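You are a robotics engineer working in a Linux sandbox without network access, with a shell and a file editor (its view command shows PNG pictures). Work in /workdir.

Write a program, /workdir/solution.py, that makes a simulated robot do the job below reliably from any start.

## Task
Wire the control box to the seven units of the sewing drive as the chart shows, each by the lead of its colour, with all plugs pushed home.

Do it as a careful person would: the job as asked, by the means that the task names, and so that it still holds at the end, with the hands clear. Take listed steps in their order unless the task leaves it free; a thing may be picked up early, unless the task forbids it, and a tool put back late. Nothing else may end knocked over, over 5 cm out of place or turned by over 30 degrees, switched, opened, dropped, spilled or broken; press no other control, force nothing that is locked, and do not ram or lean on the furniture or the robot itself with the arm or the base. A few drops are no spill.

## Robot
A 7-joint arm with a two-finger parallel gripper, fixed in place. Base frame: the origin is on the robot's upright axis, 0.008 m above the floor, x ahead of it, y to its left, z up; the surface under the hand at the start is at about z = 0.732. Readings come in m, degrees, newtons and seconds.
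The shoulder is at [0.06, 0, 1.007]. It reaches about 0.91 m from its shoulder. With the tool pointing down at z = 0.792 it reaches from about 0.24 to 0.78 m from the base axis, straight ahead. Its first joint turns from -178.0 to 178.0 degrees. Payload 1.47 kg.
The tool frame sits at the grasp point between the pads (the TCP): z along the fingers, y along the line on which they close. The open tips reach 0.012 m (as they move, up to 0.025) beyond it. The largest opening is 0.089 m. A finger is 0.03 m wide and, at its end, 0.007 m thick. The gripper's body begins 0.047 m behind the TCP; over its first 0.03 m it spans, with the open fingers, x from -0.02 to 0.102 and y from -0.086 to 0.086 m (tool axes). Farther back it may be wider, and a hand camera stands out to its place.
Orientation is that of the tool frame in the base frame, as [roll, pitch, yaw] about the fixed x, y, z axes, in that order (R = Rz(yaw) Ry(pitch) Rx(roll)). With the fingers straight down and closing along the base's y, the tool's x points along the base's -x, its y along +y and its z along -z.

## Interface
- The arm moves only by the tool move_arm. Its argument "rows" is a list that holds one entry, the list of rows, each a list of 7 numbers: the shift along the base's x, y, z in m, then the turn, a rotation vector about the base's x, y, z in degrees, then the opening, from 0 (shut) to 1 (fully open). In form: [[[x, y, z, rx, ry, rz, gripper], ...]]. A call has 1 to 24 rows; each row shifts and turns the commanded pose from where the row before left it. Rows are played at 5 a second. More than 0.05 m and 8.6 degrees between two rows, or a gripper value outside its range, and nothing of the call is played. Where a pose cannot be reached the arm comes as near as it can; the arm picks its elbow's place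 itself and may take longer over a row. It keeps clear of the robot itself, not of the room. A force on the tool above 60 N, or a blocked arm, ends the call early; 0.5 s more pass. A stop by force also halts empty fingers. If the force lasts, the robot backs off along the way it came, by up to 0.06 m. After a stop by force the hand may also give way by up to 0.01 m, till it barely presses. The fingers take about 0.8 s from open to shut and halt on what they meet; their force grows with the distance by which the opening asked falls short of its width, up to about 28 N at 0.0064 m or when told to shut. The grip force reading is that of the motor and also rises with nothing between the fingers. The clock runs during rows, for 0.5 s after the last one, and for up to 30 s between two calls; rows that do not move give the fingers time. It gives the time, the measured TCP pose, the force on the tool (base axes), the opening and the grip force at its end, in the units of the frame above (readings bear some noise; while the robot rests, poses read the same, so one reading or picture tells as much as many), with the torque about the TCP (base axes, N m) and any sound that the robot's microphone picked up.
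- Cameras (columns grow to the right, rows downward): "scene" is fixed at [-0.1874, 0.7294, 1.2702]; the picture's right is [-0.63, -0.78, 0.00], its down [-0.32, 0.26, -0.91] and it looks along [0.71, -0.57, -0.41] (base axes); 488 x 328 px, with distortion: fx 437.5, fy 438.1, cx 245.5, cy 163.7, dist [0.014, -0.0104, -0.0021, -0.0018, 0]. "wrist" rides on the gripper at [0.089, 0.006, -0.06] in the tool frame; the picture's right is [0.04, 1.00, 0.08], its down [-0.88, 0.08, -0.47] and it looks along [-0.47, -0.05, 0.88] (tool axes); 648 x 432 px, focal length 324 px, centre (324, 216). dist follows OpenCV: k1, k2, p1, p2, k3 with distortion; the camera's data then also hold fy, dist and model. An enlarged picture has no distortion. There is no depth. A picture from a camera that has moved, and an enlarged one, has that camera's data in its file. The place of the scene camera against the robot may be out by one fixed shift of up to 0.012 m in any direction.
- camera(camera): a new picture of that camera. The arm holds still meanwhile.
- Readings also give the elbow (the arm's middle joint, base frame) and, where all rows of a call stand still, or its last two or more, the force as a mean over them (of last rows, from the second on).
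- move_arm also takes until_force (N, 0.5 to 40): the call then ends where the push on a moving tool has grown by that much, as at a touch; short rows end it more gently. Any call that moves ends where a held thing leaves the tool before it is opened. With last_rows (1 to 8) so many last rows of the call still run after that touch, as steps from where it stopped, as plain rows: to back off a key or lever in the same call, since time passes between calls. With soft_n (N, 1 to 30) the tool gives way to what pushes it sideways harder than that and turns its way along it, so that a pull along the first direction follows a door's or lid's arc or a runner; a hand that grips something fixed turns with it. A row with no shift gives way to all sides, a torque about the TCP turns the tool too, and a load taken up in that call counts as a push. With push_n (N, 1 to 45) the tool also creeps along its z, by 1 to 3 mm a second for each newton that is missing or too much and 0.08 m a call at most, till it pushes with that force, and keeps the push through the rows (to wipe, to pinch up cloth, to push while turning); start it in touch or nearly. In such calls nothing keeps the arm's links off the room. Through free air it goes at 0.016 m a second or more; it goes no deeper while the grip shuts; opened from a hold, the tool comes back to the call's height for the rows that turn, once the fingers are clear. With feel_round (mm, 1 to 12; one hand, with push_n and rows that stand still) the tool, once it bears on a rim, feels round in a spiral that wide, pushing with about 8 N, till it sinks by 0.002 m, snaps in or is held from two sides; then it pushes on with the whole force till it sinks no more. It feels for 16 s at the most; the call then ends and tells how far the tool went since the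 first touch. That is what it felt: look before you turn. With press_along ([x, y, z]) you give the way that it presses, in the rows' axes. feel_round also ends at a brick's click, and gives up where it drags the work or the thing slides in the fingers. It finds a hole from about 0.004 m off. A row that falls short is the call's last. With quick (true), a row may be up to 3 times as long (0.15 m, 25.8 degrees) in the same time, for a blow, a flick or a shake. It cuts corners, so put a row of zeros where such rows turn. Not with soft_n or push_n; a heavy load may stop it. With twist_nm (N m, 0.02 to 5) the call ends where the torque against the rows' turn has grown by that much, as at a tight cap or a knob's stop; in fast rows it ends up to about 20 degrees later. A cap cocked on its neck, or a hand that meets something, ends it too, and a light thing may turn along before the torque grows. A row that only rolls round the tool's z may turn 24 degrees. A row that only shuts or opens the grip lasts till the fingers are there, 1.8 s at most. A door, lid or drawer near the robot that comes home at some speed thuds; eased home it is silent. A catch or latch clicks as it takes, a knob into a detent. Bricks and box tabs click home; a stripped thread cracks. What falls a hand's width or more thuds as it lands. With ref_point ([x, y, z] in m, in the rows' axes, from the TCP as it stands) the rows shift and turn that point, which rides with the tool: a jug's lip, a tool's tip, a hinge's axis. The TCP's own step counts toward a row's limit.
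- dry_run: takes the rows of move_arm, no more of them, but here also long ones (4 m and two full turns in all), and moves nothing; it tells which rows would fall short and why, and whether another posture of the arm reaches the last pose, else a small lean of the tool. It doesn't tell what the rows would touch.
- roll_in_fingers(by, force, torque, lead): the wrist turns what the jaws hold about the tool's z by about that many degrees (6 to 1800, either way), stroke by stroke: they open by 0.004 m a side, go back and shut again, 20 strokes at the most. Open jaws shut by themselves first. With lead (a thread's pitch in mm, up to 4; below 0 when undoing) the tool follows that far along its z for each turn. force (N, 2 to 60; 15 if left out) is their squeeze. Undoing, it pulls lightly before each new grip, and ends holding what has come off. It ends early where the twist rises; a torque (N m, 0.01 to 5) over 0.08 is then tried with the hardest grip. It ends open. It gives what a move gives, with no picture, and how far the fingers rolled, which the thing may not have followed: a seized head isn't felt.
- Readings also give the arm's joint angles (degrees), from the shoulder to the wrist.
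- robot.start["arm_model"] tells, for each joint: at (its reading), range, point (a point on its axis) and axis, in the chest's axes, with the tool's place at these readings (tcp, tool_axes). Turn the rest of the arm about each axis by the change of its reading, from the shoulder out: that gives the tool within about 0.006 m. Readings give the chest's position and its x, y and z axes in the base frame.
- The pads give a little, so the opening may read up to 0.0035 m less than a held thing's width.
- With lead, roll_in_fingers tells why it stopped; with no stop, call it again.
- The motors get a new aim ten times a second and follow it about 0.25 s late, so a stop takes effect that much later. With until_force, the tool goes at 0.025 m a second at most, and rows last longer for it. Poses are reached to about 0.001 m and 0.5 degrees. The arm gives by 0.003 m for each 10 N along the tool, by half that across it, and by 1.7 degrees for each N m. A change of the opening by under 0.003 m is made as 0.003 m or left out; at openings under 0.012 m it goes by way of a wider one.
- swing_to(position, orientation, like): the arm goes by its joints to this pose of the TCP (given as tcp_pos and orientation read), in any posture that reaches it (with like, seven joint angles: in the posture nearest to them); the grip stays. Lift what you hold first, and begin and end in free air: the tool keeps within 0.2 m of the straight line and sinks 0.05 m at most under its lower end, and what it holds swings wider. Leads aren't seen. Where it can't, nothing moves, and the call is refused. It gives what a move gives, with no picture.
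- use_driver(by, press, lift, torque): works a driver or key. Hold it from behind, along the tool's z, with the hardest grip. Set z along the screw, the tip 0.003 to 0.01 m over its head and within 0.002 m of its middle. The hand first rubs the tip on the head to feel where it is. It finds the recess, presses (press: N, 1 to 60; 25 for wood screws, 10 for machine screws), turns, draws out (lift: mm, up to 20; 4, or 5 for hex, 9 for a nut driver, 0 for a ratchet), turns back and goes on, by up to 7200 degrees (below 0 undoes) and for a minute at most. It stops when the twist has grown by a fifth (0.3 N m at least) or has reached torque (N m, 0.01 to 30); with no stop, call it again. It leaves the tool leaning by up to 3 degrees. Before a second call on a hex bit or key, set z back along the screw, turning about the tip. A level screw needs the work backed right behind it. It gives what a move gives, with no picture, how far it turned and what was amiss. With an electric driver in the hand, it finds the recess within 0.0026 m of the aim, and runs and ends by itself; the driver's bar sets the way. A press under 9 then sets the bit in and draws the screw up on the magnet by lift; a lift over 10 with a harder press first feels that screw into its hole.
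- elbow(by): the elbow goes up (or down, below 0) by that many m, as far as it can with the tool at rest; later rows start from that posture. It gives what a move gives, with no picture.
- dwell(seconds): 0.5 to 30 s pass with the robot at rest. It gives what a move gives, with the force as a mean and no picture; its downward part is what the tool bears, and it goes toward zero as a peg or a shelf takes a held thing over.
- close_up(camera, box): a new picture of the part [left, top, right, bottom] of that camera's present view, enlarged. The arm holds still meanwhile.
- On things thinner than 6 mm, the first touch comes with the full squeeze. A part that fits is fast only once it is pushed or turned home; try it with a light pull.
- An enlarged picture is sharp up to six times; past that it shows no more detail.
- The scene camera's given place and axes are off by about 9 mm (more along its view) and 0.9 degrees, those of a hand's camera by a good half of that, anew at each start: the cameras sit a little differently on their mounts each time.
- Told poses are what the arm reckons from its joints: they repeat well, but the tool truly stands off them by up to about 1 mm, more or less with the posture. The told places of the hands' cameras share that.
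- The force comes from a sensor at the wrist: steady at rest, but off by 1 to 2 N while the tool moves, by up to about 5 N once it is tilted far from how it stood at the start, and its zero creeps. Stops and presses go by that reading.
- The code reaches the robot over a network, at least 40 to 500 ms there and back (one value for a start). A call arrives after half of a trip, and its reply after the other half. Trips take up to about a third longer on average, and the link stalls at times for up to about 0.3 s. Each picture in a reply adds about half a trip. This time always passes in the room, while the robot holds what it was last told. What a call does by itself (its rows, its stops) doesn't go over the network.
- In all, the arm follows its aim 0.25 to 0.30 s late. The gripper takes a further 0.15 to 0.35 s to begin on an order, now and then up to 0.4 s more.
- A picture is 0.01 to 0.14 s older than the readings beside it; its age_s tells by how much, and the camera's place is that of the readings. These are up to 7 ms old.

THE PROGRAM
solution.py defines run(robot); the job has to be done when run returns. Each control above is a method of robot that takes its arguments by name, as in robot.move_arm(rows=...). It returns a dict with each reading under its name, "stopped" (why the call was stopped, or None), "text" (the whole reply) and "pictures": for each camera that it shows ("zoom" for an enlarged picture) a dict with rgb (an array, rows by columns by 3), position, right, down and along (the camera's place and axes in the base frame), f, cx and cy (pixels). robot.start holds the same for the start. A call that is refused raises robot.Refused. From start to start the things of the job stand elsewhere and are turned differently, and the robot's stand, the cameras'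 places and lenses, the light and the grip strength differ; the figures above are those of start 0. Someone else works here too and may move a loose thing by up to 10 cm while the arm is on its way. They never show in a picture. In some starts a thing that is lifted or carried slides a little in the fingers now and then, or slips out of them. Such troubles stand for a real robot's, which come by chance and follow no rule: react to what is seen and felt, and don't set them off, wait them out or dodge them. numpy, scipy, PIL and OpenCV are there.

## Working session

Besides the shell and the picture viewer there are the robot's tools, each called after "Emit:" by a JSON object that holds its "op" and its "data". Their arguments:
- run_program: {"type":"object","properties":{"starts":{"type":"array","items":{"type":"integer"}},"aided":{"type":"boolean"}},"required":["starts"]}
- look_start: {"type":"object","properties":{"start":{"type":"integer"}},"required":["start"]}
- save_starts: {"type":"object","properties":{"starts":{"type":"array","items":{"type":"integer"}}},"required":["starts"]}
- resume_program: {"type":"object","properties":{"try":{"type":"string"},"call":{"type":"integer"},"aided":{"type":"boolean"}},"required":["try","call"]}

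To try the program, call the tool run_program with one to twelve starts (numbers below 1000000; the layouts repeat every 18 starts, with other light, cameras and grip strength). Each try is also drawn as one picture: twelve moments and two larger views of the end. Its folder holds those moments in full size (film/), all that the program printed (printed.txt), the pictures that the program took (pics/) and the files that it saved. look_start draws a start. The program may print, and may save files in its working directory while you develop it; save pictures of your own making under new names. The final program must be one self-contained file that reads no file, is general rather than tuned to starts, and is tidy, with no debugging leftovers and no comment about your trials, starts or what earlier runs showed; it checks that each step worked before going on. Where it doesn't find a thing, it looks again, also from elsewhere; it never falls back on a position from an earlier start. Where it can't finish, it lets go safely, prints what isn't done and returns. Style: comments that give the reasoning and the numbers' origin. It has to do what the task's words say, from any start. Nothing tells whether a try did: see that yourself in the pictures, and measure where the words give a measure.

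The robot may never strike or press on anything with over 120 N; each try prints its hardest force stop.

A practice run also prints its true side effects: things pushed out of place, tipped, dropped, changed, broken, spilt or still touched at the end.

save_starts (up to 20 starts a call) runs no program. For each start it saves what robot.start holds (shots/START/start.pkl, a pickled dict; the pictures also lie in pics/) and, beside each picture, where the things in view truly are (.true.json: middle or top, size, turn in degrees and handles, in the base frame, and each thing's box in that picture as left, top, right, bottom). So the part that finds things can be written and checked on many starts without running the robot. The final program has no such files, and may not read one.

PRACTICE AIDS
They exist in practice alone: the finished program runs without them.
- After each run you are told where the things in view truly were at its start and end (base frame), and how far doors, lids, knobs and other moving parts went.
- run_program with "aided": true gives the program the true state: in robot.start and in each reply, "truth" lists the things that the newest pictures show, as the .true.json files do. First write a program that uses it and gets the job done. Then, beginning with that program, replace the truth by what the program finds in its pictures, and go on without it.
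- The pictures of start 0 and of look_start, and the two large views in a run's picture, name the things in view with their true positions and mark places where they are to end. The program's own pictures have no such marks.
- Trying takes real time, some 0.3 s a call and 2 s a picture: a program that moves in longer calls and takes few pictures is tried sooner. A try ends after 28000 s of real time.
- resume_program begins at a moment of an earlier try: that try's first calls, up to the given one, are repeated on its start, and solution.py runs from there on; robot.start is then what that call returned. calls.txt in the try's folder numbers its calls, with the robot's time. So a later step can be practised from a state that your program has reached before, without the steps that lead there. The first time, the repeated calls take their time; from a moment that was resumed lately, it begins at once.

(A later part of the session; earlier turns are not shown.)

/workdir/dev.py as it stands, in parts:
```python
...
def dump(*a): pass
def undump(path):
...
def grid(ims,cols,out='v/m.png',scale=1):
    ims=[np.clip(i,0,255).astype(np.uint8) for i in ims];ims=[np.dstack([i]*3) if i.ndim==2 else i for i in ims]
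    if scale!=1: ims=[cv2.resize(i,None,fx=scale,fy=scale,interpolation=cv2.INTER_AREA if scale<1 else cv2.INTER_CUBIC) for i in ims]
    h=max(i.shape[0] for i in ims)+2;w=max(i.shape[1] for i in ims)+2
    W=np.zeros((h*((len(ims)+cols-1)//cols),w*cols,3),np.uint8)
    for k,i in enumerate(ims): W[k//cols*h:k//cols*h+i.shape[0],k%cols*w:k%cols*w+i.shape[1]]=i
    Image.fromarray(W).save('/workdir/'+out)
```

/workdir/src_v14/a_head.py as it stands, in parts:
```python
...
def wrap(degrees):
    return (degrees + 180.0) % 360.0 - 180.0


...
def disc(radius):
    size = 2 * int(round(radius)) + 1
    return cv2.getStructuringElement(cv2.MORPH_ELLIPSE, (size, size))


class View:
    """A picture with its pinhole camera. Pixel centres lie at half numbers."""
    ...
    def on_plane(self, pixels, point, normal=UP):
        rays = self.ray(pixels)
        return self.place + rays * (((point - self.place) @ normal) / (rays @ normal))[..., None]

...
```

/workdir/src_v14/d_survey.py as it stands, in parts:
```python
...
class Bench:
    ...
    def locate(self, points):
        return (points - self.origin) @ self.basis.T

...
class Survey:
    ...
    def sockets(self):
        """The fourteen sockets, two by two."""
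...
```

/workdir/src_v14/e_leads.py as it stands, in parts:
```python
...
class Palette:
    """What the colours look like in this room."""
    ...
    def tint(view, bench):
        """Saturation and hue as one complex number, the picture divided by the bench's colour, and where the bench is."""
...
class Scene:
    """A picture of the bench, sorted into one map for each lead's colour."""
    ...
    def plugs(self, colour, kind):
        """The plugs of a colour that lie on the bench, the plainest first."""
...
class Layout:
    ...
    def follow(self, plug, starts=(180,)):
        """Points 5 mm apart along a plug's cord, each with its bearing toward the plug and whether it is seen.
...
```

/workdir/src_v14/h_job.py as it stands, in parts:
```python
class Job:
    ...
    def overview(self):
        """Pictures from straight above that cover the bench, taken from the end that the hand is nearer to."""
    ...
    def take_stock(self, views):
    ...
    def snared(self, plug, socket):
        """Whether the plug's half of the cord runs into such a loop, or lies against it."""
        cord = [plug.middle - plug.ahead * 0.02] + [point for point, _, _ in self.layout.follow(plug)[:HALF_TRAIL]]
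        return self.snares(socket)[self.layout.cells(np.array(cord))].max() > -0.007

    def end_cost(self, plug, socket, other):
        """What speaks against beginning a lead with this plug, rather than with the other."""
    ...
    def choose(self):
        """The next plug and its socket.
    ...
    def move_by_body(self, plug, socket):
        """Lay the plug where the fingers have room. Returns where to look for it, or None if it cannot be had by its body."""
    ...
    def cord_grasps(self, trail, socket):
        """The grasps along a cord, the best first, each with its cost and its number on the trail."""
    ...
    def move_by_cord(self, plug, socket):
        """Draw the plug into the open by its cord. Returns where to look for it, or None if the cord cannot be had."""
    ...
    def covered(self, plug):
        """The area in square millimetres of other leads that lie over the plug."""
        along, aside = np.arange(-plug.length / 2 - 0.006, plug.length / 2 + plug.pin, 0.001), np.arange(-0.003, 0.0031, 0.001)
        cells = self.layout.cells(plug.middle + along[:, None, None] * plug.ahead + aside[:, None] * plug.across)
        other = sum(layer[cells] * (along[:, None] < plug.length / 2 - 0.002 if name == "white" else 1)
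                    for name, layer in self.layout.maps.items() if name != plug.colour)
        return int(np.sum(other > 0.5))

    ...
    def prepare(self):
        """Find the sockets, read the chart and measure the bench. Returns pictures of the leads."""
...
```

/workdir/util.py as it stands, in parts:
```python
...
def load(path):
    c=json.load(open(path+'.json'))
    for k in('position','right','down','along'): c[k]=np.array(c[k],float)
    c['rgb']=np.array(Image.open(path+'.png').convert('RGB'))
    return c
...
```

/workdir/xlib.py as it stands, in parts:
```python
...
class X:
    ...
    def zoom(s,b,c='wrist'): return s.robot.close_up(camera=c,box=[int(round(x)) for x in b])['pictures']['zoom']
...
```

View /workdir/v/m.png

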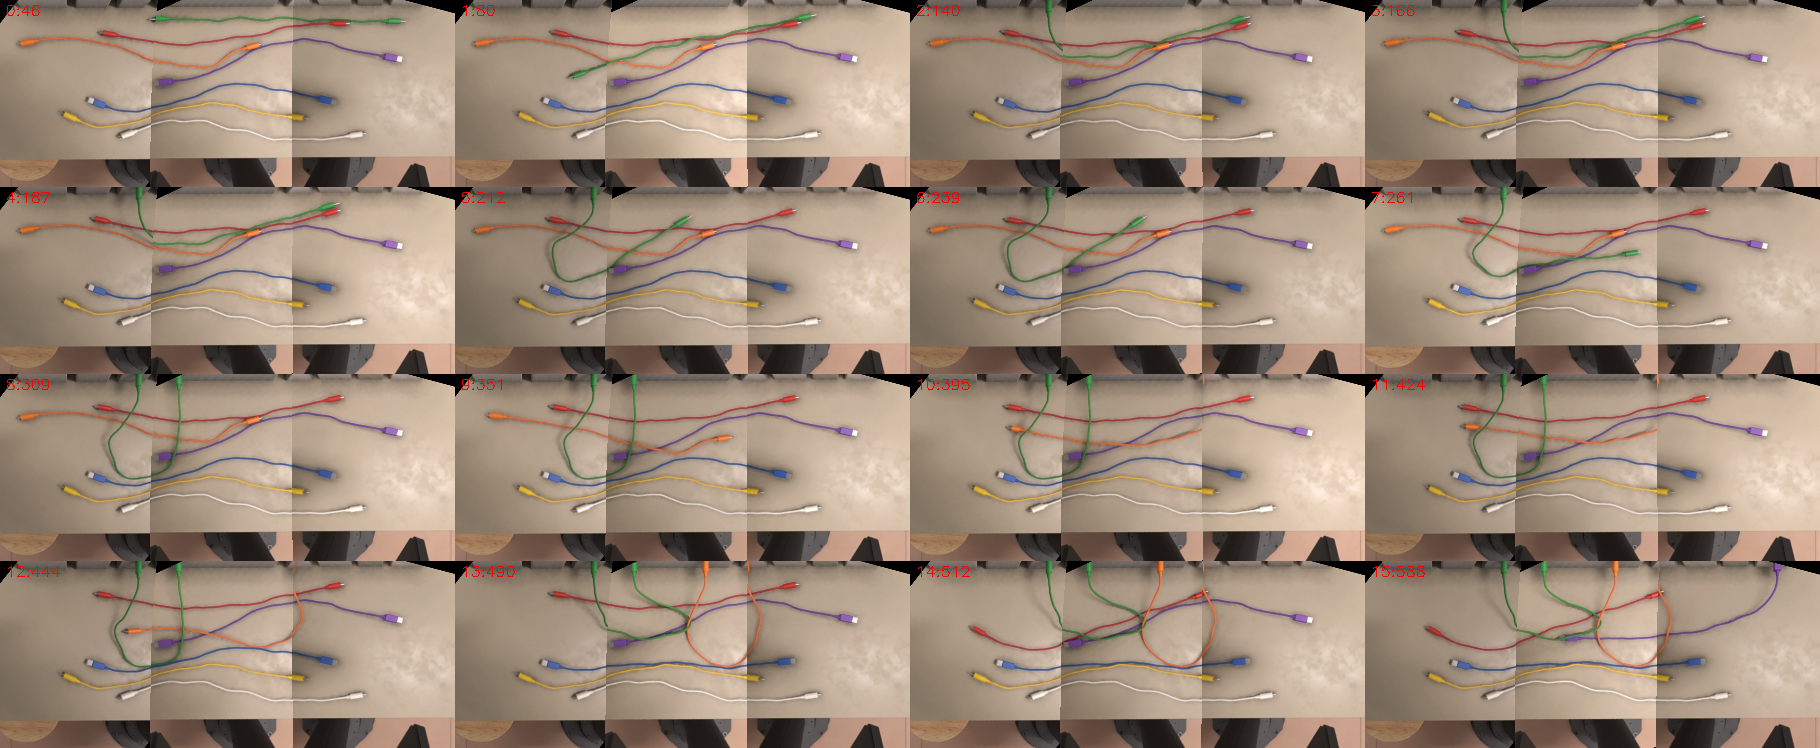

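```bash
cd /workdir; python3 hist.py 063_start147 .612 .533 .782 .603 -.182 "range(16,32)"
```

```text
34
```

View /workdir/v/m.png

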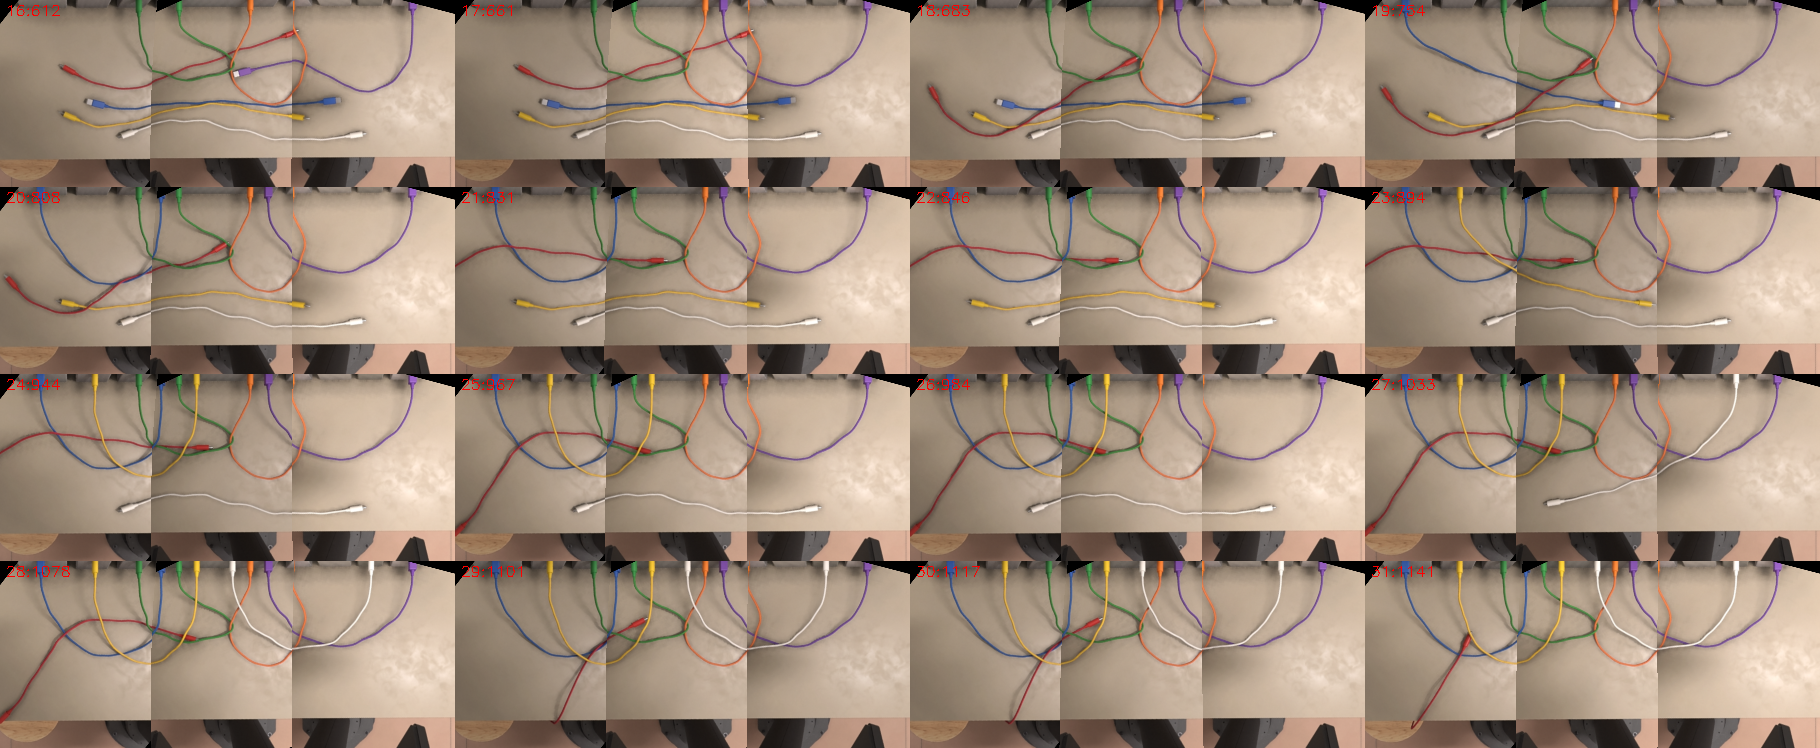

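```bash
cd /workdir; awk '/def move_by_body/,/It is a gain/' src/h_job.py | grep -v "# DEV"
```

```text
    def move_by_body(self, plug, socket):
        """Lay the plug where the fingers have room. Returns where to look for it, or None if it cannot be had by its body."""
        options = []
        for along in (0, 0.008, 0.014, 0.02, -0.008, -0.016) if plug.score else ():
            grasps = (body_grasp(self.bench, plug, plug.middle + along * plug.ahead, plug.pointing + back, pitch, roll)
                      for pitch, roll in attitudes((0, 15, 30), 24) for back in (0, 180))
            grasp = next((g for g in grasps if g.possible(self.arm)), None)
            if grasp and (along >= 0 or grasp.pitch == 0):
                clutter = grasp.clutter(self.layout, plug.colour)
                cost = clutter + 2500 * abs(along) + 3 * abs(grasp.roll) + 250 * self.failures_at(grasp.point, 0.005)
                options.append((cost, clutter, grasp))
        cost, clutter, grasp = min(options, key=lambda option: option[0], default=(np.inf, 0, None))
        if cost > 500 + 400 * socket.misses:
            return None
        # The cord should trail straight behind the plug, or it would push the plug about once that is let go.
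        trailing = np.unwrap([plug.pointing] + [way for _, way, _ in self.layout.follow(plug)[:16]], period=360).mean()
        steps = np.arange(-0.14, 0.141, 0.01)
        ahead, aside, turn_by = (a.ravel() for a in np.meshgrid(steps, steps, np.arange(-160.0, 161.0, 20.0)))
        shifts = ahead[:, None] * heading(trailing) + aside[:, None] * heading(trailing + 90)
        askew = np.abs(plug.pointing + turn_by - trailing - np.degrees(np.arctan2(aside, ahead + 0.15)))
        merit = self.spot_merit(plug, socket, plug.middle + shifts, plug.pointing + turn_by)
        merit -= 0.06 * np.hypot(ahead, aside) + 0.1 * np.maximum(0, -ahead)
        merit -= 1e-4 * askew + 1e-3 * np.maximum(0, askew - 70) + (np.hypot(ahead, aside) < 0.015)
        merit -= ~self.within_slack(socket, plug.middle + shifts, SLACK + 0.03)
        twist = wrap(grasp.side - bearing(grasp.place)) + turn_by + bearing(grasp.place) - bearing(grasp.place + shifts)
        merit -= np.abs(twist) > 165
        best = merit.argmax()
        over_cords = clutter > 12 and abs(grasp.roll) <= 4 and not grasp.pitch
        if self.relocate(grasp, CORD * over_cords, plug.middle, shifts[best], turn_by[best]):
            return plug.middle + shifts[best], plug.pointing + turn_by[best]
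        return plug.middle, plug.pointing

    def best_pull(self, plug, socket, trail, index):
        """For a grip at this point of the cord: the merit of the best pull, its shift and turn, and where it leaves the plug."""
        ways, lengths = (a.ravel() for a in np.meshgrid(np.arange(0, 360, 15), np.arange(0.04, 0.23, 0.02)))
        shifts = heading(ways) * lengths[:, None]
        # Each piece of the cord follows the one before it.
        chain = np.array([point for point, _, _ in trail[index::-4]] + [plug.middle])
        links = np.linalg.norm(np.diff(chain, axis=0), axis=1)
        chains, drawn = np.repeat(chain[None], len(shifts), 0), np.zeros(len(shifts))
        for _ in range(30):
            chains[:, 0] += shifts / 30
            for k, link in enumerate(links):
                gap = chains[:, k + 1] - chains[:, k]
                chains[:, k + 1] = chains[:, k] + gap * link / np.linalg.norm(gap, axis=1, keepdims=True)
            drawn += np.linalg.norm(gap, axis=1) - link
        pointings, trailing = bearing(chains[:, -1] - chains[:, -2]), bearing(chains[:, 1] - chains[:, 0])
        turns = np.clip(wrap(trailing - trail[index][1]), -60, 60)
        merit = self.spot_merit(plug, socket, chains[:, -1], pointings) - 0.05 * lengths
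        merit -= 0.3 * (np.linalg.norm(chains[:, -1] - plug.middle, axis=1) < 0.03)
        # It is a gain to get the plug out from under the leads that cross it or its cord.
```

```bash
cd /workdir; cat > off.py <<'E'
# offline Job from the pictures of a try without dumps
exec(open('dev.py').read())
import os,json,types
num=lambda f:int(os.path.basename(f).split('_')[0])
def picture(f): return {**json.load(open(f[:-3]+'json')),'rgb':np.array(Image.open(f).convert('RGB'))}
def offline(run,top):
    st=pickle.load(open(sorted(glob.glob('/workdir/shots/*/start.pkl'))[0],'rb'))
    fs=[f for f in sorted(glob.glob(f'runs/{run}/pics/*.png'),key=num) if 'scene' not in f]
    job=Job(types.SimpleNamespace(start=st));arm=job.arm;arm.first_view=View(picture(fs[0]));it=iter(fs[1:])
    arm.aim_camera=arm.travel=lambda *a,**k:True;arm.look=lambda *a:View(picture(next(it)),arm.fix);job.feel_bench=lambda:top
    job.prepare();job.fs=fs
    return job
def goto(job,n,filled):
    it=iter([f for f in job.fs if num(f)>=n]);job.arm.look=lambda *a:View(picture(next(it)),job.arm.fix)
    for s in job.sockets: s.filled=s.colour in filled
    job.check_seated=lambda s:None
    job.take_stock(job.overview())
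E
cat > t82.py <<'E'
exec(open('off.py').read())
job=offline('063_start147',.7385);print('depth',job.bench.depth)
job.relocate=lambda *a:True
_l=log
def log(*a):
    if a[0]=='stock': print('red',a[1].get('red'))
    else: _l('   ',*a)
for n,f in ((490,'green orange'),(512,'green orange'),(661,'green orange purple'),(683,'green orange purple'),(808,'green orange purple blue'),(831,'green orange purple blue'),(944,'green orange purple blue yellow'),(1078,'green orange purple blue yellow white'),(1117,'green orange purple blue yellow white'),(1141,'green orange purple blue yellow white')):
    print('==',n,end=' ');goto(job,n,f)
    p,s=job.choose();print('    choose',s.name,s.colour)
    plug=min(job.loose['red'],key=lambda p:job.bench.locate(p.middle)[0]);s=job.sockets[7]
    trail=job.layout.follow(plug)
    print('    covered',job.covered(plug),'snared',job.snared(plug,s),'trail',len(trail),[(round(c,3),i) for c,i,g in job.cord_grasps(trail,s)[:8]].__repr__().replace('np.float64',''))
    job.move_by_cord(plug,s);job.move_by_body(plug,s)
E
python3 t82.py 2>&1 | grep -vE "^(box|circle|adjust|chart|stock)" | cut -c1-220; awk '/def follow/,/def lies_under/' src/e_leads.py | grep -v "# DEV" | head -60; grep -n "^LEAD\|^HALF_TRAIL" src/*.py
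```

```text
Traceback (most recent call last):
  File "/workdir/src/h_job.py", line 477, in prepare
    survey.run()
    ~~~~~~~~~~^^
  File "/workdir/src/d_survey.py", line 257, in run
    raise Trouble("the chart could not be matched with the units' labels")
Trouble: the chart could not be matched with the units' labels

During handling of the above exception, another exception occurred:

Traceback (most recent call last):
  File "/workdir/t82.py", line 2, in <module>
    job=offline('063_start147',.7385);print('depth',job.bench.depth)
  File "<string>", line 11, in offline
  File "/workdir/src/h_job.py", line 480, in prepare
    survey.run()
    ~~~~~~~~~~^^
  File "/workdir/src/d_survey.py", line 235, in run
    self.face_box(self.way, 2)
    ~~~~~~~~~~~~~^^^^^^^^^^^^^
  File "/workdir/src/d_survey.py", line 104, in face_box
    raise Trouble("the control box's ports were not made out")
Trouble: the control box's ports were not made out
    def follow(self, plug, starts=(180,)):
        """Points 5 mm apart along a plug's cord, each with its bearing toward the plug and whether it is seen.

        Many paths grow side by side. They gain on the cord, lose on the bare bench and in bends, and pass free under other leads.
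        """
        own, other = (cv2.GaussianBlur(layer.astype(np.float32), (0, 0), 1.2)
                      for layer in (self.maps[plug.colour], self.taken(plug.colour)))
        gain = np.maximum(1.5 * own, 0.5 * np.maximum(other, self.detail == 0)) - 0.5
        gain[0] = -0.1   # this row stands for all that is behind the faces
        paths = (plug.middle - plug.ahead * (plug.length / 2 + 0.008)) * np.ones((len(starts), 1, 1))
        ways, totals, turns = plug.pointing + np.array(starts), np.zeros(len(starts)), np.arange(-32, 33, 8)
        best_total, best = 0.0, paths[0]
        for _ in range(80):
            parents = np.repeat(np.arange(len(ways)), len(turns))
            ways = (ways[:, None] + turns).ravel()
            ends = paths[parents, -1] + 0.005 * heading(ways)
            totals = (totals[:, None] - 0.6 * (turns / 32) ** 2).ravel() + gain[self.cells(ends)]
            order = np.argsort(-totals)
            _, distinct = np.unique(np.round(np.column_stack([ends[:, :2] / 0.003, ways / 16]))[order], axis=0, return_index=True)
            kept = order[np.sort(distinct)[:200]]
            paths, ways, totals = np.concatenate([paths[parents[kept]], ends[kept, None]], 1), ways[kept], totals[kept]
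            if totals[0] > best_total:
                best_total, best = totals[0], paths[0]
        if len(best) < 8 and len(starts) == 1:   # the cord may be folded back beside the plug
            return self.follow(plug, (80, -80))
        return [(best[k], bearing(best[max(k - 2, 0)] - best[k + 2]), own[self.cells(best[k])] > 0.4)
                for k in range(1, len(best) - 2)]
src/e_leads.py:10:LEAD = 0.54   # a lead's length from shoulder to shoulder
src/e_leads.py:11:HALF_TRAIL = 40   # so many steps of 5 mm lead from a plug to near the middle of its cord
```

```bash
cd /workdir; sed -i 's/def offline(run,top):/def offline(run,top,side=180):/; s/    job.prepare();/    arm.side=side;job.prepare();/' off.py; sed -i 's/,.7385)/,.7385,-180)/' t82.py; python3 t82.py 2>&1 | grep -vE "^(box|circle|adjust|chart|stock)" | cut -c1-220 | tail -60
```

```text
depth 0.33300000000000013
== 490 red [(-0.262, 0.043, -79, 0.97), (0.243, 0.057, 80, 0.96)]
    choose the unit for port 4 red
    covered 0 snared False trail 78 [(0.01, 18), (0.012, 20), (0.013, 4), (0.018, 60), (0.019, 62), (0.019, 64), (0.02, 66), (0.02, 68)]
    by cord [-0.2158, 0.0508, 0.0022] [-0.0375, 0.1349, 0.0] [-0.2424, 0.1399, 0.006] 44.1361 0.026 0.0132
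    by body 48 0 0.0 [-0.2774, 0.1316, 0.006] -40.0 0.023782639
== 512 red [(0.321, 0.137, 61, 0.96), (-0.165, 0.061, -71, 0.95)]
    choose the unit for port 4 red
    covered 42 snared False trail 78 [(0.009, 30), (0.01, 28), (0.01, 32), (0.01, 34), (0.011, 36), (0.011, 38), (0.017, 40), (0.018, 42)]
    by cord [0.0212, 0.1229, 0.0022] [0.0697, -0.0393, 0.0] [-0.0973, 0.0823, 0.006] -38.9359 -0.0144 0.0102
    by body 138.0 118 -0.008 [-0.258, 0.126, 0.006] -20.0 0.022267602
== 661 red [(-0.165, 0.061, -71, 0.96), (0.321, 0.136, 61, 0.95)]
    choose the unit for port 4 red
    covered 40 snared False trail 78 [(0.002, 8), (0.003, 10), (0.004, 12), (0.009, 30), (0.01, 32), (0.01, 34), (0.011, 36), (0.011, 38)]
    by cord [-0.1011, 0.0821, 0.0022] [-0.0012, 0.12, 0.0] [-0.1072, 0.1354, 0.006] 60.0 0.0255 0.0024
    by body 32.0 12 -0.008 [-0.2588, 0.0947, 0.006] -20.0 0.023614956
== 683 red [(-0.013, 0.12, -63, 0.93), (0.419, 0.186, 28, 0.93)]
    choose the unit for port 4 red
    covered 30 snared False trail 78 [(0.007, 22), (0.007, 24), (0.008, 20), (0.019, 64), (0.02, 66), (0.02, 68), (0.021, 70), (0.021, 62)]
    by cord [0.1093, 0.1816, 0.0022] [0.001, -0.1, 0.0] [0.0237, 0.1369, 0.006] -60.0 0.0127 0.0066
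    by body 38.0 18 -0.008 [-0.0976, 0.1333, 0.006] -20.0 0.024119088
== 808 red [(0.446, 0.191, 41, 0.93), (-0.011, 0.118, -60, 0.9)]
    choose the unit for port 4 red
    covered 32 snared True trail 78 [((0.024), 50), ((0.024), 52), (0.025, 74), (0.026, 76), (0.029, 72), ((0.04), 48), ((0.045), 4), ((0.045), 54)]
    by cord [0.2421, 0.2197, 0.0022] [0.0305, -0.0517, 0.0] [0.0164, 0.1315, 0.006] -52.1041 0.0142 0.024
    by body 55.0 35 -0.008 [-0.1025, 0.1395, 0.006] -20.0 0.023655416
== 831 red [(0.028, 0.146, -89, 0.95), (0.509, 0.198, 140, 0.91)]
    choose the unit for port 4 red
    covered 0 snared True trail 78 [(0.021, 70), ((0.024), 68), (0.026, 72), (0.026, 74), (0.027, 76), ((0.029), 66), ((0.052), 52), ((0.052), 64)]
    by cord [0.4003, 0.117, 0.0022] [-0.0508, 0.0861, 0.0] [0.0652, 0.1446, 0.006] 60.0 0.0072 0.021
    by body 173.0 123 0.02 [0.0567, 0.1146, 0.006] 0.0 0.0222789
== 944 red [(0.028, 0.146, -89, 0.96), (0.509, 0.198, 140, 0.91)]
    choose the unit for port 4 red
    covered 0 snared True trail 78 [(0.021, 70), ((0.025), 68), (0.026, 72), (0.026, 74), (0.027, 76), ((0.029), 66), ((0.052), 52), ((0.054), 64)]
    by cord [0.3999, 0.117, 0.0022] [-0.0508, 0.0861, 0.0] [0.0654, 0.1449, 0.006] 60.0 -0.002 0.021
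    by body 174.0 124 0.02 [0.0205, 0.2063, 0.006] -20.0 0.025977163
== 1078 red [(0.462, 0.321, 135, 0.94), (0.062, 0.151, -103, 0.58)]
    choose the unit for port 4 red
    covered 69 snared True trail 78 [((0.018), 60), (0.019, 62), (0.019, 64), (0.02, 66), (0.02, 68), (0.021, 70), (0.022, 72), (0.022, 74)]
    by cord [0.3573, 0.1757, 0.0022] [0.04, 0.0004, 0.0] [0.0908, 0.1427, 0.006] -46.5987 -0.0089 0.0184
    by body 144.0 94 0.02 [0.03, 0.2139, 0.006] -20.0 0.025659027
== 1117 red [(0.069, 0.121, -64, 0.95), (0.25, 0.33, 142, 0.0)]
    choose the unit for port 4 red
    covered 13 snared True trail 51 [(0.01, 32), (0.01, 34), (0.011, 36), ((0.011), 30), (0.011, 38), (0.012, 40), (0.013, 42), (0.013, 44)]
    by cord [0.2081, 0.2487, 0.0022] [0.22, 0.0021, 0.0] [0.2351, 0.2261, 0.006] -60.0 0.0468 0.0102
    by body 43.0 3 -0.016 [0.0154, 0.1939, 0.006] -20.0 0.024030935
== 1141 red [(0.251, 0.163, -26, 0.79), (0.356, 0.33, 140, 0.0)]
    choose the unit for port 4 red
    covered 36 snared True trail 33 [(0.003, 10), (0.004, 12), (0.004, 14), ((0.005), 8), (0.005, 16), (0.005, 18), (0.006, 20), (0.007, 22)]
    by cord [0.2843, 0.2215, 0.0022] [-0.1549, 0.0399, 0.0] [0.1933, 0.2415, 0.006] 60.0 0.054 0.0047
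    by body 56.0 36 -0.008 [0.2174, 0.2422, 0.006] -40.0 0.019808337
```

```bash
cd /workdir; ls runs/063_start147/pics | grep png | sort -n | awk -F_ '$1>=490 && $1<=560 || $1>=660 && $1<=720' | tr '\n' ' '; echo; cat > t83.py <<'E'
exec(open('off.py').read())
job=offline('063_start147',.7385,-180)
job.relocate=lambda *a:True
_l=log
def log(*a):
    if a[0]=='stock': print('red',a[1].get('red'))
    else: _l('   ',*a)
for n,f in ((490,'green orange'),(512,'green orange'),(661,'green orange purple'),(683,'green orange purple')):
    print('==',n,end=' ');goto(job,n,f)
    z=[f for f in job.fs if num(f)>n and 'zoom' in f][0];v=View(picture(z),job.arm.fix)
    print('   next zoom',num(z),'centred on',job.bench.locate(v.on_plane(v.size/2,job.bench.origin)))
    for p in job.loose['red']:
        o=[q for q in job.loose['red'] if q is not p][0];s=job.sockets[6 if p.middle@job.bench.left>o.middle@job.bench.left else 7]
        print('   ',s.name,job.end_cost(p,s,o)+.1*job.bench.locate(p.middle)[1])
E
python3 t83.py 2>&1 | grep -vE "^(box|circle|adjust|chart|stock)" | cut -c1-220 | tail -30
```

```text
490_wrist.png 492_wrist.png 495_wrist.png 497_zoom.png 498_zoom.png 512_wrist.png 514_wrist.png 517_wrist.png 519_zoom.png 520_zoom.png 522_zoom.png 523_zoom.png 526_wrist.png 528_wrist.png 532_wrist.png 536_zoom.png 537_zoom.png 540_wrist.png 542_wrist.png 545_wrist.png 549_wrist.png 551_zoom.png 559_zoom.png 661_wrist.png 663_wrist.png 665_wrist.png 667_zoom.png 668_zoom.png 683_wrist.png 685_wrist.png 687_wrist.png 689_zoom.png 690_zoom.png 692_zoom.png 693_zoom.png 696_wrist.png 698_wrist.png 700_wrist.png 702_zoom.png 703_zoom.png 706_wrist.png 709_wrist.png 711_wrist.png 713_zoom.png 
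== 490 red [(-0.262, 0.043, -79, 0.97), (0.243, 0.057, 80, 0.96)]
   next zoom 497 centred on [0.2559 0.0509 0.    ]
    the unit for port 4 0.004406070485089686
    port 4 0.017592760882819962
== 512 red [(0.321, 0.137, 61, 0.96), (-0.165, 0.061, -71, 0.95)]
   next zoom 519 centred on [0.3188 0.1377 0.    ]
    port 4 0.029235700257943573
    the unit for port 4 0.007736770013446831
== 661 red [(-0.165, 0.061, -71, 0.96), (0.321, 0.136, 61, 0.95)]
   next zoom 667 centred on [0.3354 0.1326 0.    ]
    the unit for port 4 0.007760176583107852
    port 4 0.02922578758850428
== 683 red [(-0.013, 0.12, -63, 0.93), (0.419, 0.186, 28, 0.93)]
   next zoom 689 centred on [0.4184 0.1877 0.    ]
    the unit for port 4 0.016100942617805668
    port 4 0.09748643594905139
```

```bash
cd /workdir; cat > t84.py <<'E'
exec(open('off.py').read())
job=offline('063_start147',.7385,-180)
print([(s.colour,s.kind) for s in job.sockets[::2]])
ims=[]
for n in (497,498,519,520,522,523,536,667):
    v=View(picture([f for f in job.fs if num(f)==n][0]),job.arm.fix);sc=Scene(v,job.bench,job.palette)
    print(n,job.bench.locate(v.on_plane(v.size/2,job.bench.origin)),{k:[round(p.score,2) for p in sc.plugs('red',k)] for k in('barrel','jack','flat')});ims.append(v.rgb)
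grid(ims,4,scale=.5)
E
python3 t84.py 2>&1 | cut -c1-200 | tail -30; ls runs/063_start147/pics | grep png | sort -n | head -22 | tr '\n' ' '
```

```text
box rows 3
box rows 4
box rows 3
circle [0.0092]
circle [0.0112]
circle [0.0092]
box rows 4
box rows 3
adjust [21, 0, 21, 0, 0, 7, 7, 7, 0, 21, 0, 0] [1.184, 1.5571, 2.9334, -1.3173, 3.8123, -5.7614] 0.5441
adjust [21, 21, 21, 2, 0, 7, 7, 7, 21, 21, 2, 0] [1.4258, 2.3267, 1.6144, -0.1351, 2.5617, 0.338] 0.7259
adjust [24, 24, 22, 10, 5, 7, 7, 7, 23, 23, 7, 3] [1.4999, 2.3608, 1.4951, -0.1619, 2.2225, 1.3831] 0.758
chart ['blue', 'green', 'yellow', 'red', 'white', 'orange', 'purple'] [0, 2, 1, 4, 5, 3, 6] [0.93, 0.96, 0.96, 0.98, 0.96, 0.97, 0.97]
stock {}
adjust [24, 24, 22, 10, 5, 7, 7, 7, 23, 23, 7, 3] [1.5311, 1.6692, 2.3181, -0.5277, 2.1736, 1.309] 0.8346
[('blue', 'flat'), ('green', 'jack'), ('yellow', 'jack'), ('red', 'barrel'), ('white', 'barrel'), ('orange', 'barrel'), ('purple', 'flat')]
497 [0.2559 0.0509 0.    ] {'barrel': [], 'jack': [], 'flat': [0.29]}
498 [0.237 0.06  0.   ] {'barrel': [0.35], 'jack': [0.35], 'flat': [0.51]}
519 [0.3188 0.1377 0.    ] {'barrel': [0.25], 'jack': [0.25], 'flat': [0.27]}
520 [0.3003 0.1471 0.    ] {'barrel': [0.36], 'jack': [0.36], 'flat': [0.3]}
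522 [0.2513 0.1272 0.    ] {'barrel': [], 'jack': [], 'flat': []}
523 [0.2577 0.1465 0.    ] {'barrel': [], 'jack': [], 'flat': []}
536 [-0.1626  0.0616  0.    ] {'barrel': [], 'jack': [], 'flat': []}
667 [0.3354 0.1326 0.    ] {'barrel': [0.34], 'jack': [0.34], 'flat': [0.29]}
000_scene.png 000_wrist.png 005_zoom.png 009_zoom.png 014_zoom.png 016_zoom.png 019_zoom.png 021_zoom.png 024_zoom.png 026_zoom.png 031_zoom.png 034_zoom.png 036_zoom.png 038_zoom.png 041_zoom.png 046_wrist.png 048_wrist.png 051_wrist.png 059_zoom.png 080_wrist.png 083_wrist.png 085_wrist.png 
```

View /workdir/v/m.png

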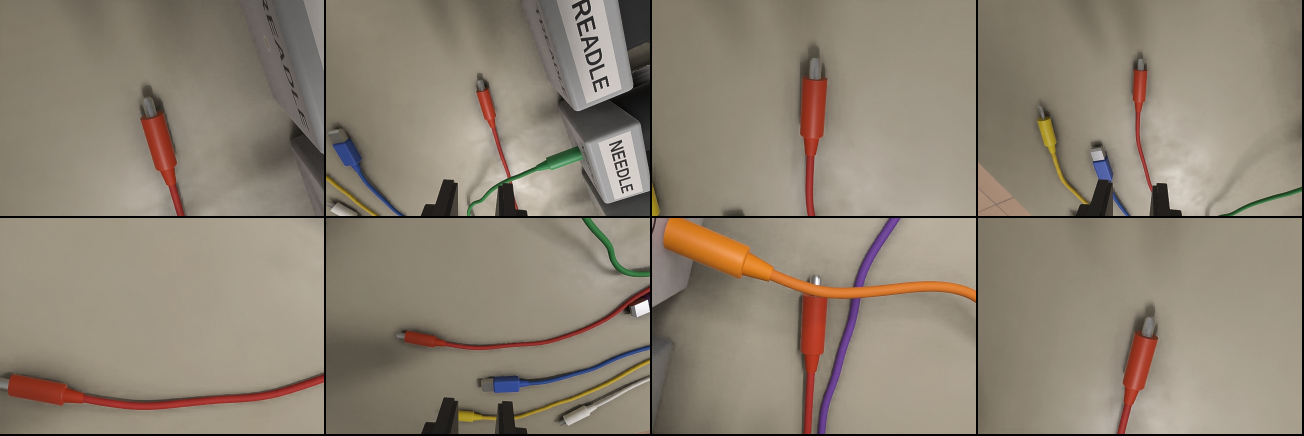

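```bash
cd /workdir; sed -n '/^class Palette/,/def fit/p' src/e_leads.py | grep -v "# DEV"; cat > t85.py <<'E'
exec(open('off.py').read())
def log(*a):pass
job=offline('063_start147',.7385,-180)
print(job.palette.__dict__)
for n in (46,48,490,497,498,519,520,522,523,536,667):
    v=View(picture([f for f in job.fs if num(f)==n][0]),job.arm.fix)
    h=cv2.cvtColor((v.rgb/255).astype(np.float32),cv2.COLOR_RGB2HSV);hh=wrap(h[...,0]);m=(h[...,1]>.6)&(np.abs(hh)<14)&(h[...,2]>.3);o=(h[...,1]>.7)&(np.abs(hh-26)<10)&(h[...,2]>.3)
    print(n,'bench',np.median(v.rgb.reshape(-1,3),0),'red',np.median(v.rgb[m],0),np.percentile(hh[m],[10,50,90]).round(1),'orange',o.sum()>30 and np.percentile(hh[o],[10,50,90]).round(1))
E
python3 t85.py
```

```text
class Palette:
    """What the colours look like in this room."""

    def __init__(self, bench, views):
        self.hues, self.grey = dict(HUES), 0.0
        tints = [self.tint(view, bench)[0] for view in views]
        face = bench.at(np.linspace(-0.1, 0.1, 30)[None], 0, np.array([[0.015], [0.025]]))
        samples = np.concatenate([view.sample(face, np.dstack([t.real, t.imag]))[view.shows(face, 2)]
                                  for view, t in zip(views, tints)])
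        self.grey = complex(*np.median(samples, 0))
        vivid = np.concatenate([t[(np.abs(t) > 0.55) & self.tint(view, bench)[2]] for view, t in zip(views, tints)])
        hues = np.degrees(np.angle(vivid))
        for _ in range(4):
            nearest = self.nearest(hues)
            for k, (name, hue) in enumerate(self.hues.items()):
                if np.sum(nearest == k) > 50:
                    self.hues[name] = hue + float(np.median(wrap(hues[nearest == k] - hue)))

    def nearest(self, hues):
        table = np.abs(wrap(np.arange(360.0)[:, None] - list(self.hues.values()))).argmin(1)
        return table[np.round(hues).astype(int) % 360]

    @staticmethod
    def tint(view, bench):
        """Saturation and hue as one complex number, the picture divided by the bench's colour, and where the bench is."""
        pixels = np.stack(np.meshgrid(*(np.arange(n) + 0.5 for n in view.size)), -1)
        left, out, _ = np.moveaxis(bench.locate(view.on_plane(pixels, bench.origin)), -1, 0)
        rgb = cv2.GaussianBlur(view.rgb.astype(np.float32), (0, 0), 0.7) + 1.0
        top = (out > 0) & (out < bench.depth) & (np.abs(left) < 0.6) & (view.ray(pixels)[..., 2] < 0)
        usual = np.percentile(rgb[top].max(1), 70) if top.any() else 255.0
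        top &= rgb.max(2) > 0.4 * usual   # the fingers are black
        scaled = rgb / (np.median(rgb[top], 0) if top.any() else usual)
        hue, saturation, value = np.moveaxis(cv2.cvtColor(scaled.astype(np.float32), cv2.COLOR_RGB2HSV), -1, 0)
        return (saturation * np.clip(value / 0.15 - 1.6, 0, 1) * np.exp(1j * np.radians(hue))).astype(np.complex64), scaled, top


class Scene:
    """A picture of the bench, sorted into one map for each lead's colour."""

    def __init__(self, view, bench, palette):
        self.view, self.bench = view, bench
        self.scale = view.f / np.linalg.norm(view.on_plane(view.size / 2, bench.origin) - view.place)   # pixels a metre
        tint, scaled, self.top = palette.tint(view, bench)
        # Gloss, metal and the grey housings all lie between the bench's colour and grey.
        paler = np.clip((tint * np.conj(palette.grey)).real / max(abs(palette.grey) ** 2, 1e-6), 0, 1) * palette.grey
        vivid = np.clip((np.abs(tint - paler) - 0.13) / 0.22, 0, 1).astype(np.float32)
        nearest = palette.nearest(np.degrees(np.angle(tint)))
        self.maps = {name: vivid * (nearest == k) for k, name in enumerate(palette.hues)}
        self.vivid = vivid
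        fingers = cv2.morphologyEx((scaled.max(2) < 0.36).astype(np.float32), cv2.MORPH_OPEN, disc(0.004 * self.scale))
        self.hidden = cv2.dilate(fingers, disc(2))
        # White stands out best in blue. It is judged against the bench close by, which has glare and shadows.
        light = np.log(scaled[..., 2]).astype(np.float32)
        bare = cv2.erode((self.top & (vivid < 0.2)).astype(np.float32), disc(2))
        small, weight = (cv2.resize(image, None, fx=500 / self.scale, fy=500 / self.scale, interpolation=cv2.INTER_AREA)
                         for image in (light * bare, bare))
        round_about = cv2.GaussianBlur(small, (0, 0), 8) / (cv2.GaussianBlur(weight, (0, 0), 8) + 1e-4)
        ground = cv2.medianBlur(np.clip((small + (1 - weight) * round_about) * 100 + 150, 0, 255).astype(np.uint8), 21)
        ground = cv2.resize(cv2.GaussianBlur(ground.astype(np.float32), (0, 0), 2), tuple(view.size)) / 100 - 1.5
        self.maps["white"] = np.clip((light - ground) / 0.2, -0.6, 2.0) * (1 - vivid) * (1 - self.hidden)

    def fit(self, plug, turns, alongs, asides, gap=0.0008, overlaid=False):
{'hues': {'red': -6.9866180419921875, 'orange': 21.523284912109375, 'yellow': 50.46617126464844, 'green': 138.2414093017578, 'blue': 222.1778106689453, 'purple': 257.9333801269531}, 'grey': (-0.10211475938558578-0.07544096559286118j)}
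46 bench [152. 128. 110.] red [164.  59.  59.] [-2.4 -0.7  3.1] orange [18.4 22.4 23. ]
48 bench [170. 147. 127.] red [172.  59.  60.] [-2.6 -1.1  2.7] orange [18.7 20.2 23.7]
490 bench [176. 149. 130.] red [149.  48.  48.] [-2.8  0.   3.4] orange [18.4 22.4 23.9]
497 bench [134. 125. 110.] red [148.  50.  34.] [ 3.   9.1 10.7] orange False
498 bench [140. 131. 114.] red [161.  56.  42.] [ 2.4  8.7 10.1] orange False
519 bench [149. 140. 123.] red [152.  52.  36.] [ 2.7  9.  10.6] orange False
520 bench [145. 136. 118.] red [155.  54.  41.] [ 2.2  8.6 10.2] orange False
522 bench [160. 151. 132.] red [142.  47.  35.] [ 2.5  4.9 10.3] orange False
523 bench [138. 129. 113.] red [126.  42.  32.] [ 2.3  3.8 10.1] orange False
536 bench [158.  142.  127.5] red [163.  53.  35.] [ 3.   9.1 10.1] orange [25.8 28.1 30.2]
667 bench [153. 144. 127.] red [159.  56.  38.] [ 2.9  9.2 10.9] orange False
```

```bash
cd /workdir; cat > t86.py <<'E'
exec(open('off.py').read())
R={}
for d in sorted(glob.glob('runs/0[345]*_start*')):
    st=sorted(glob.glob(d+'/stock*.pkl'))
    if len(st)<10: continue
    try: views,bench,pal,S=undump(st[0])
    except Exception as e: continue
    if not hasattr(bench,'depth'): continue
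    def hist(vs):
        H=np.zeros(360)
        for v in vs:
            t,_,top=Palette.tint(v,bench);m=cv2.erode(((np.abs(t)>.45)&top).astype(np.uint8),disc(1))>0
            H+=np.bincount(np.round(np.degrees(np.angle(t[m]))).astype(int)%360,minlength=360)
        return H
    zs=[f for f in sorted(glob.glob(d+'/pics/*zoom.png'),key=num) if num(f)>50 and 740<json.load(open(f[:-3]+'json'))['f']<820]
    R[d[5:]]=(pal.hues,hist(views),hist([View(picture(f)) for f in zs[::2][:14]]))
pickle.dump(R,open('data/hues.pkl','wb'));print(len(R))
E
time python3 t86.py; cat > t87.py <<'E'
exec(open('dev.py').read())
R=pickle.load(open('data/hues.pkl','rb'));ims=[]
for lo,hi in((-25,75),(195,290)):
  for k in (1,2):
    x=np.arange(lo,hi);im=np.array([np.sqrt(r[k][x%360]/r[k][x%360].max()) for r in R.values()])*255
    im=cv2.resize(np.dstack([im]*3),None,fx=4,fy=5,interpolation=cv2.INTER_NEAREST)
    for i,r in enumerate(R.values()):
        h=list(r[0].values())
        for b in ((h[0]+h[1])/2,(h[1]+h[2])/2,(h[4]+h[5])/2):
            if lo<b<hi: im[5*i:5*i+5,int((b-lo)*4)+1:int((b-lo)*4)+3]=(255,0,0)
    im=np.vstack([im,np.zeros((16,*im.shape[1:]))]).astype(np.uint8)
    for v in x[x%10==0]: cv2.putText(im,f'|{v}',(int(v-lo)*4,len(im)-4),0,.35,(0,255,0))
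    ims.append(im)
grid(ims,4)
E
python3 t87.py
```

```text
96
real	1m3.895s
user	0m55.134s
sys	0m4.647s
/workdir/t87.py:5: RuntimeWarning: invalid value encountered in divide
  x=np.arange(lo,hi);im=np.array([np.sqrt(r[k][x%360]/r[k][x%360].max()) for r in R.values()])*255
/workdir/t87.py:11: RuntimeWarning: invalid value encountered in cast
  im=np.vstack([im,np.zeros((16,*im.shape[1:]))]).astype(np.uint8)
```

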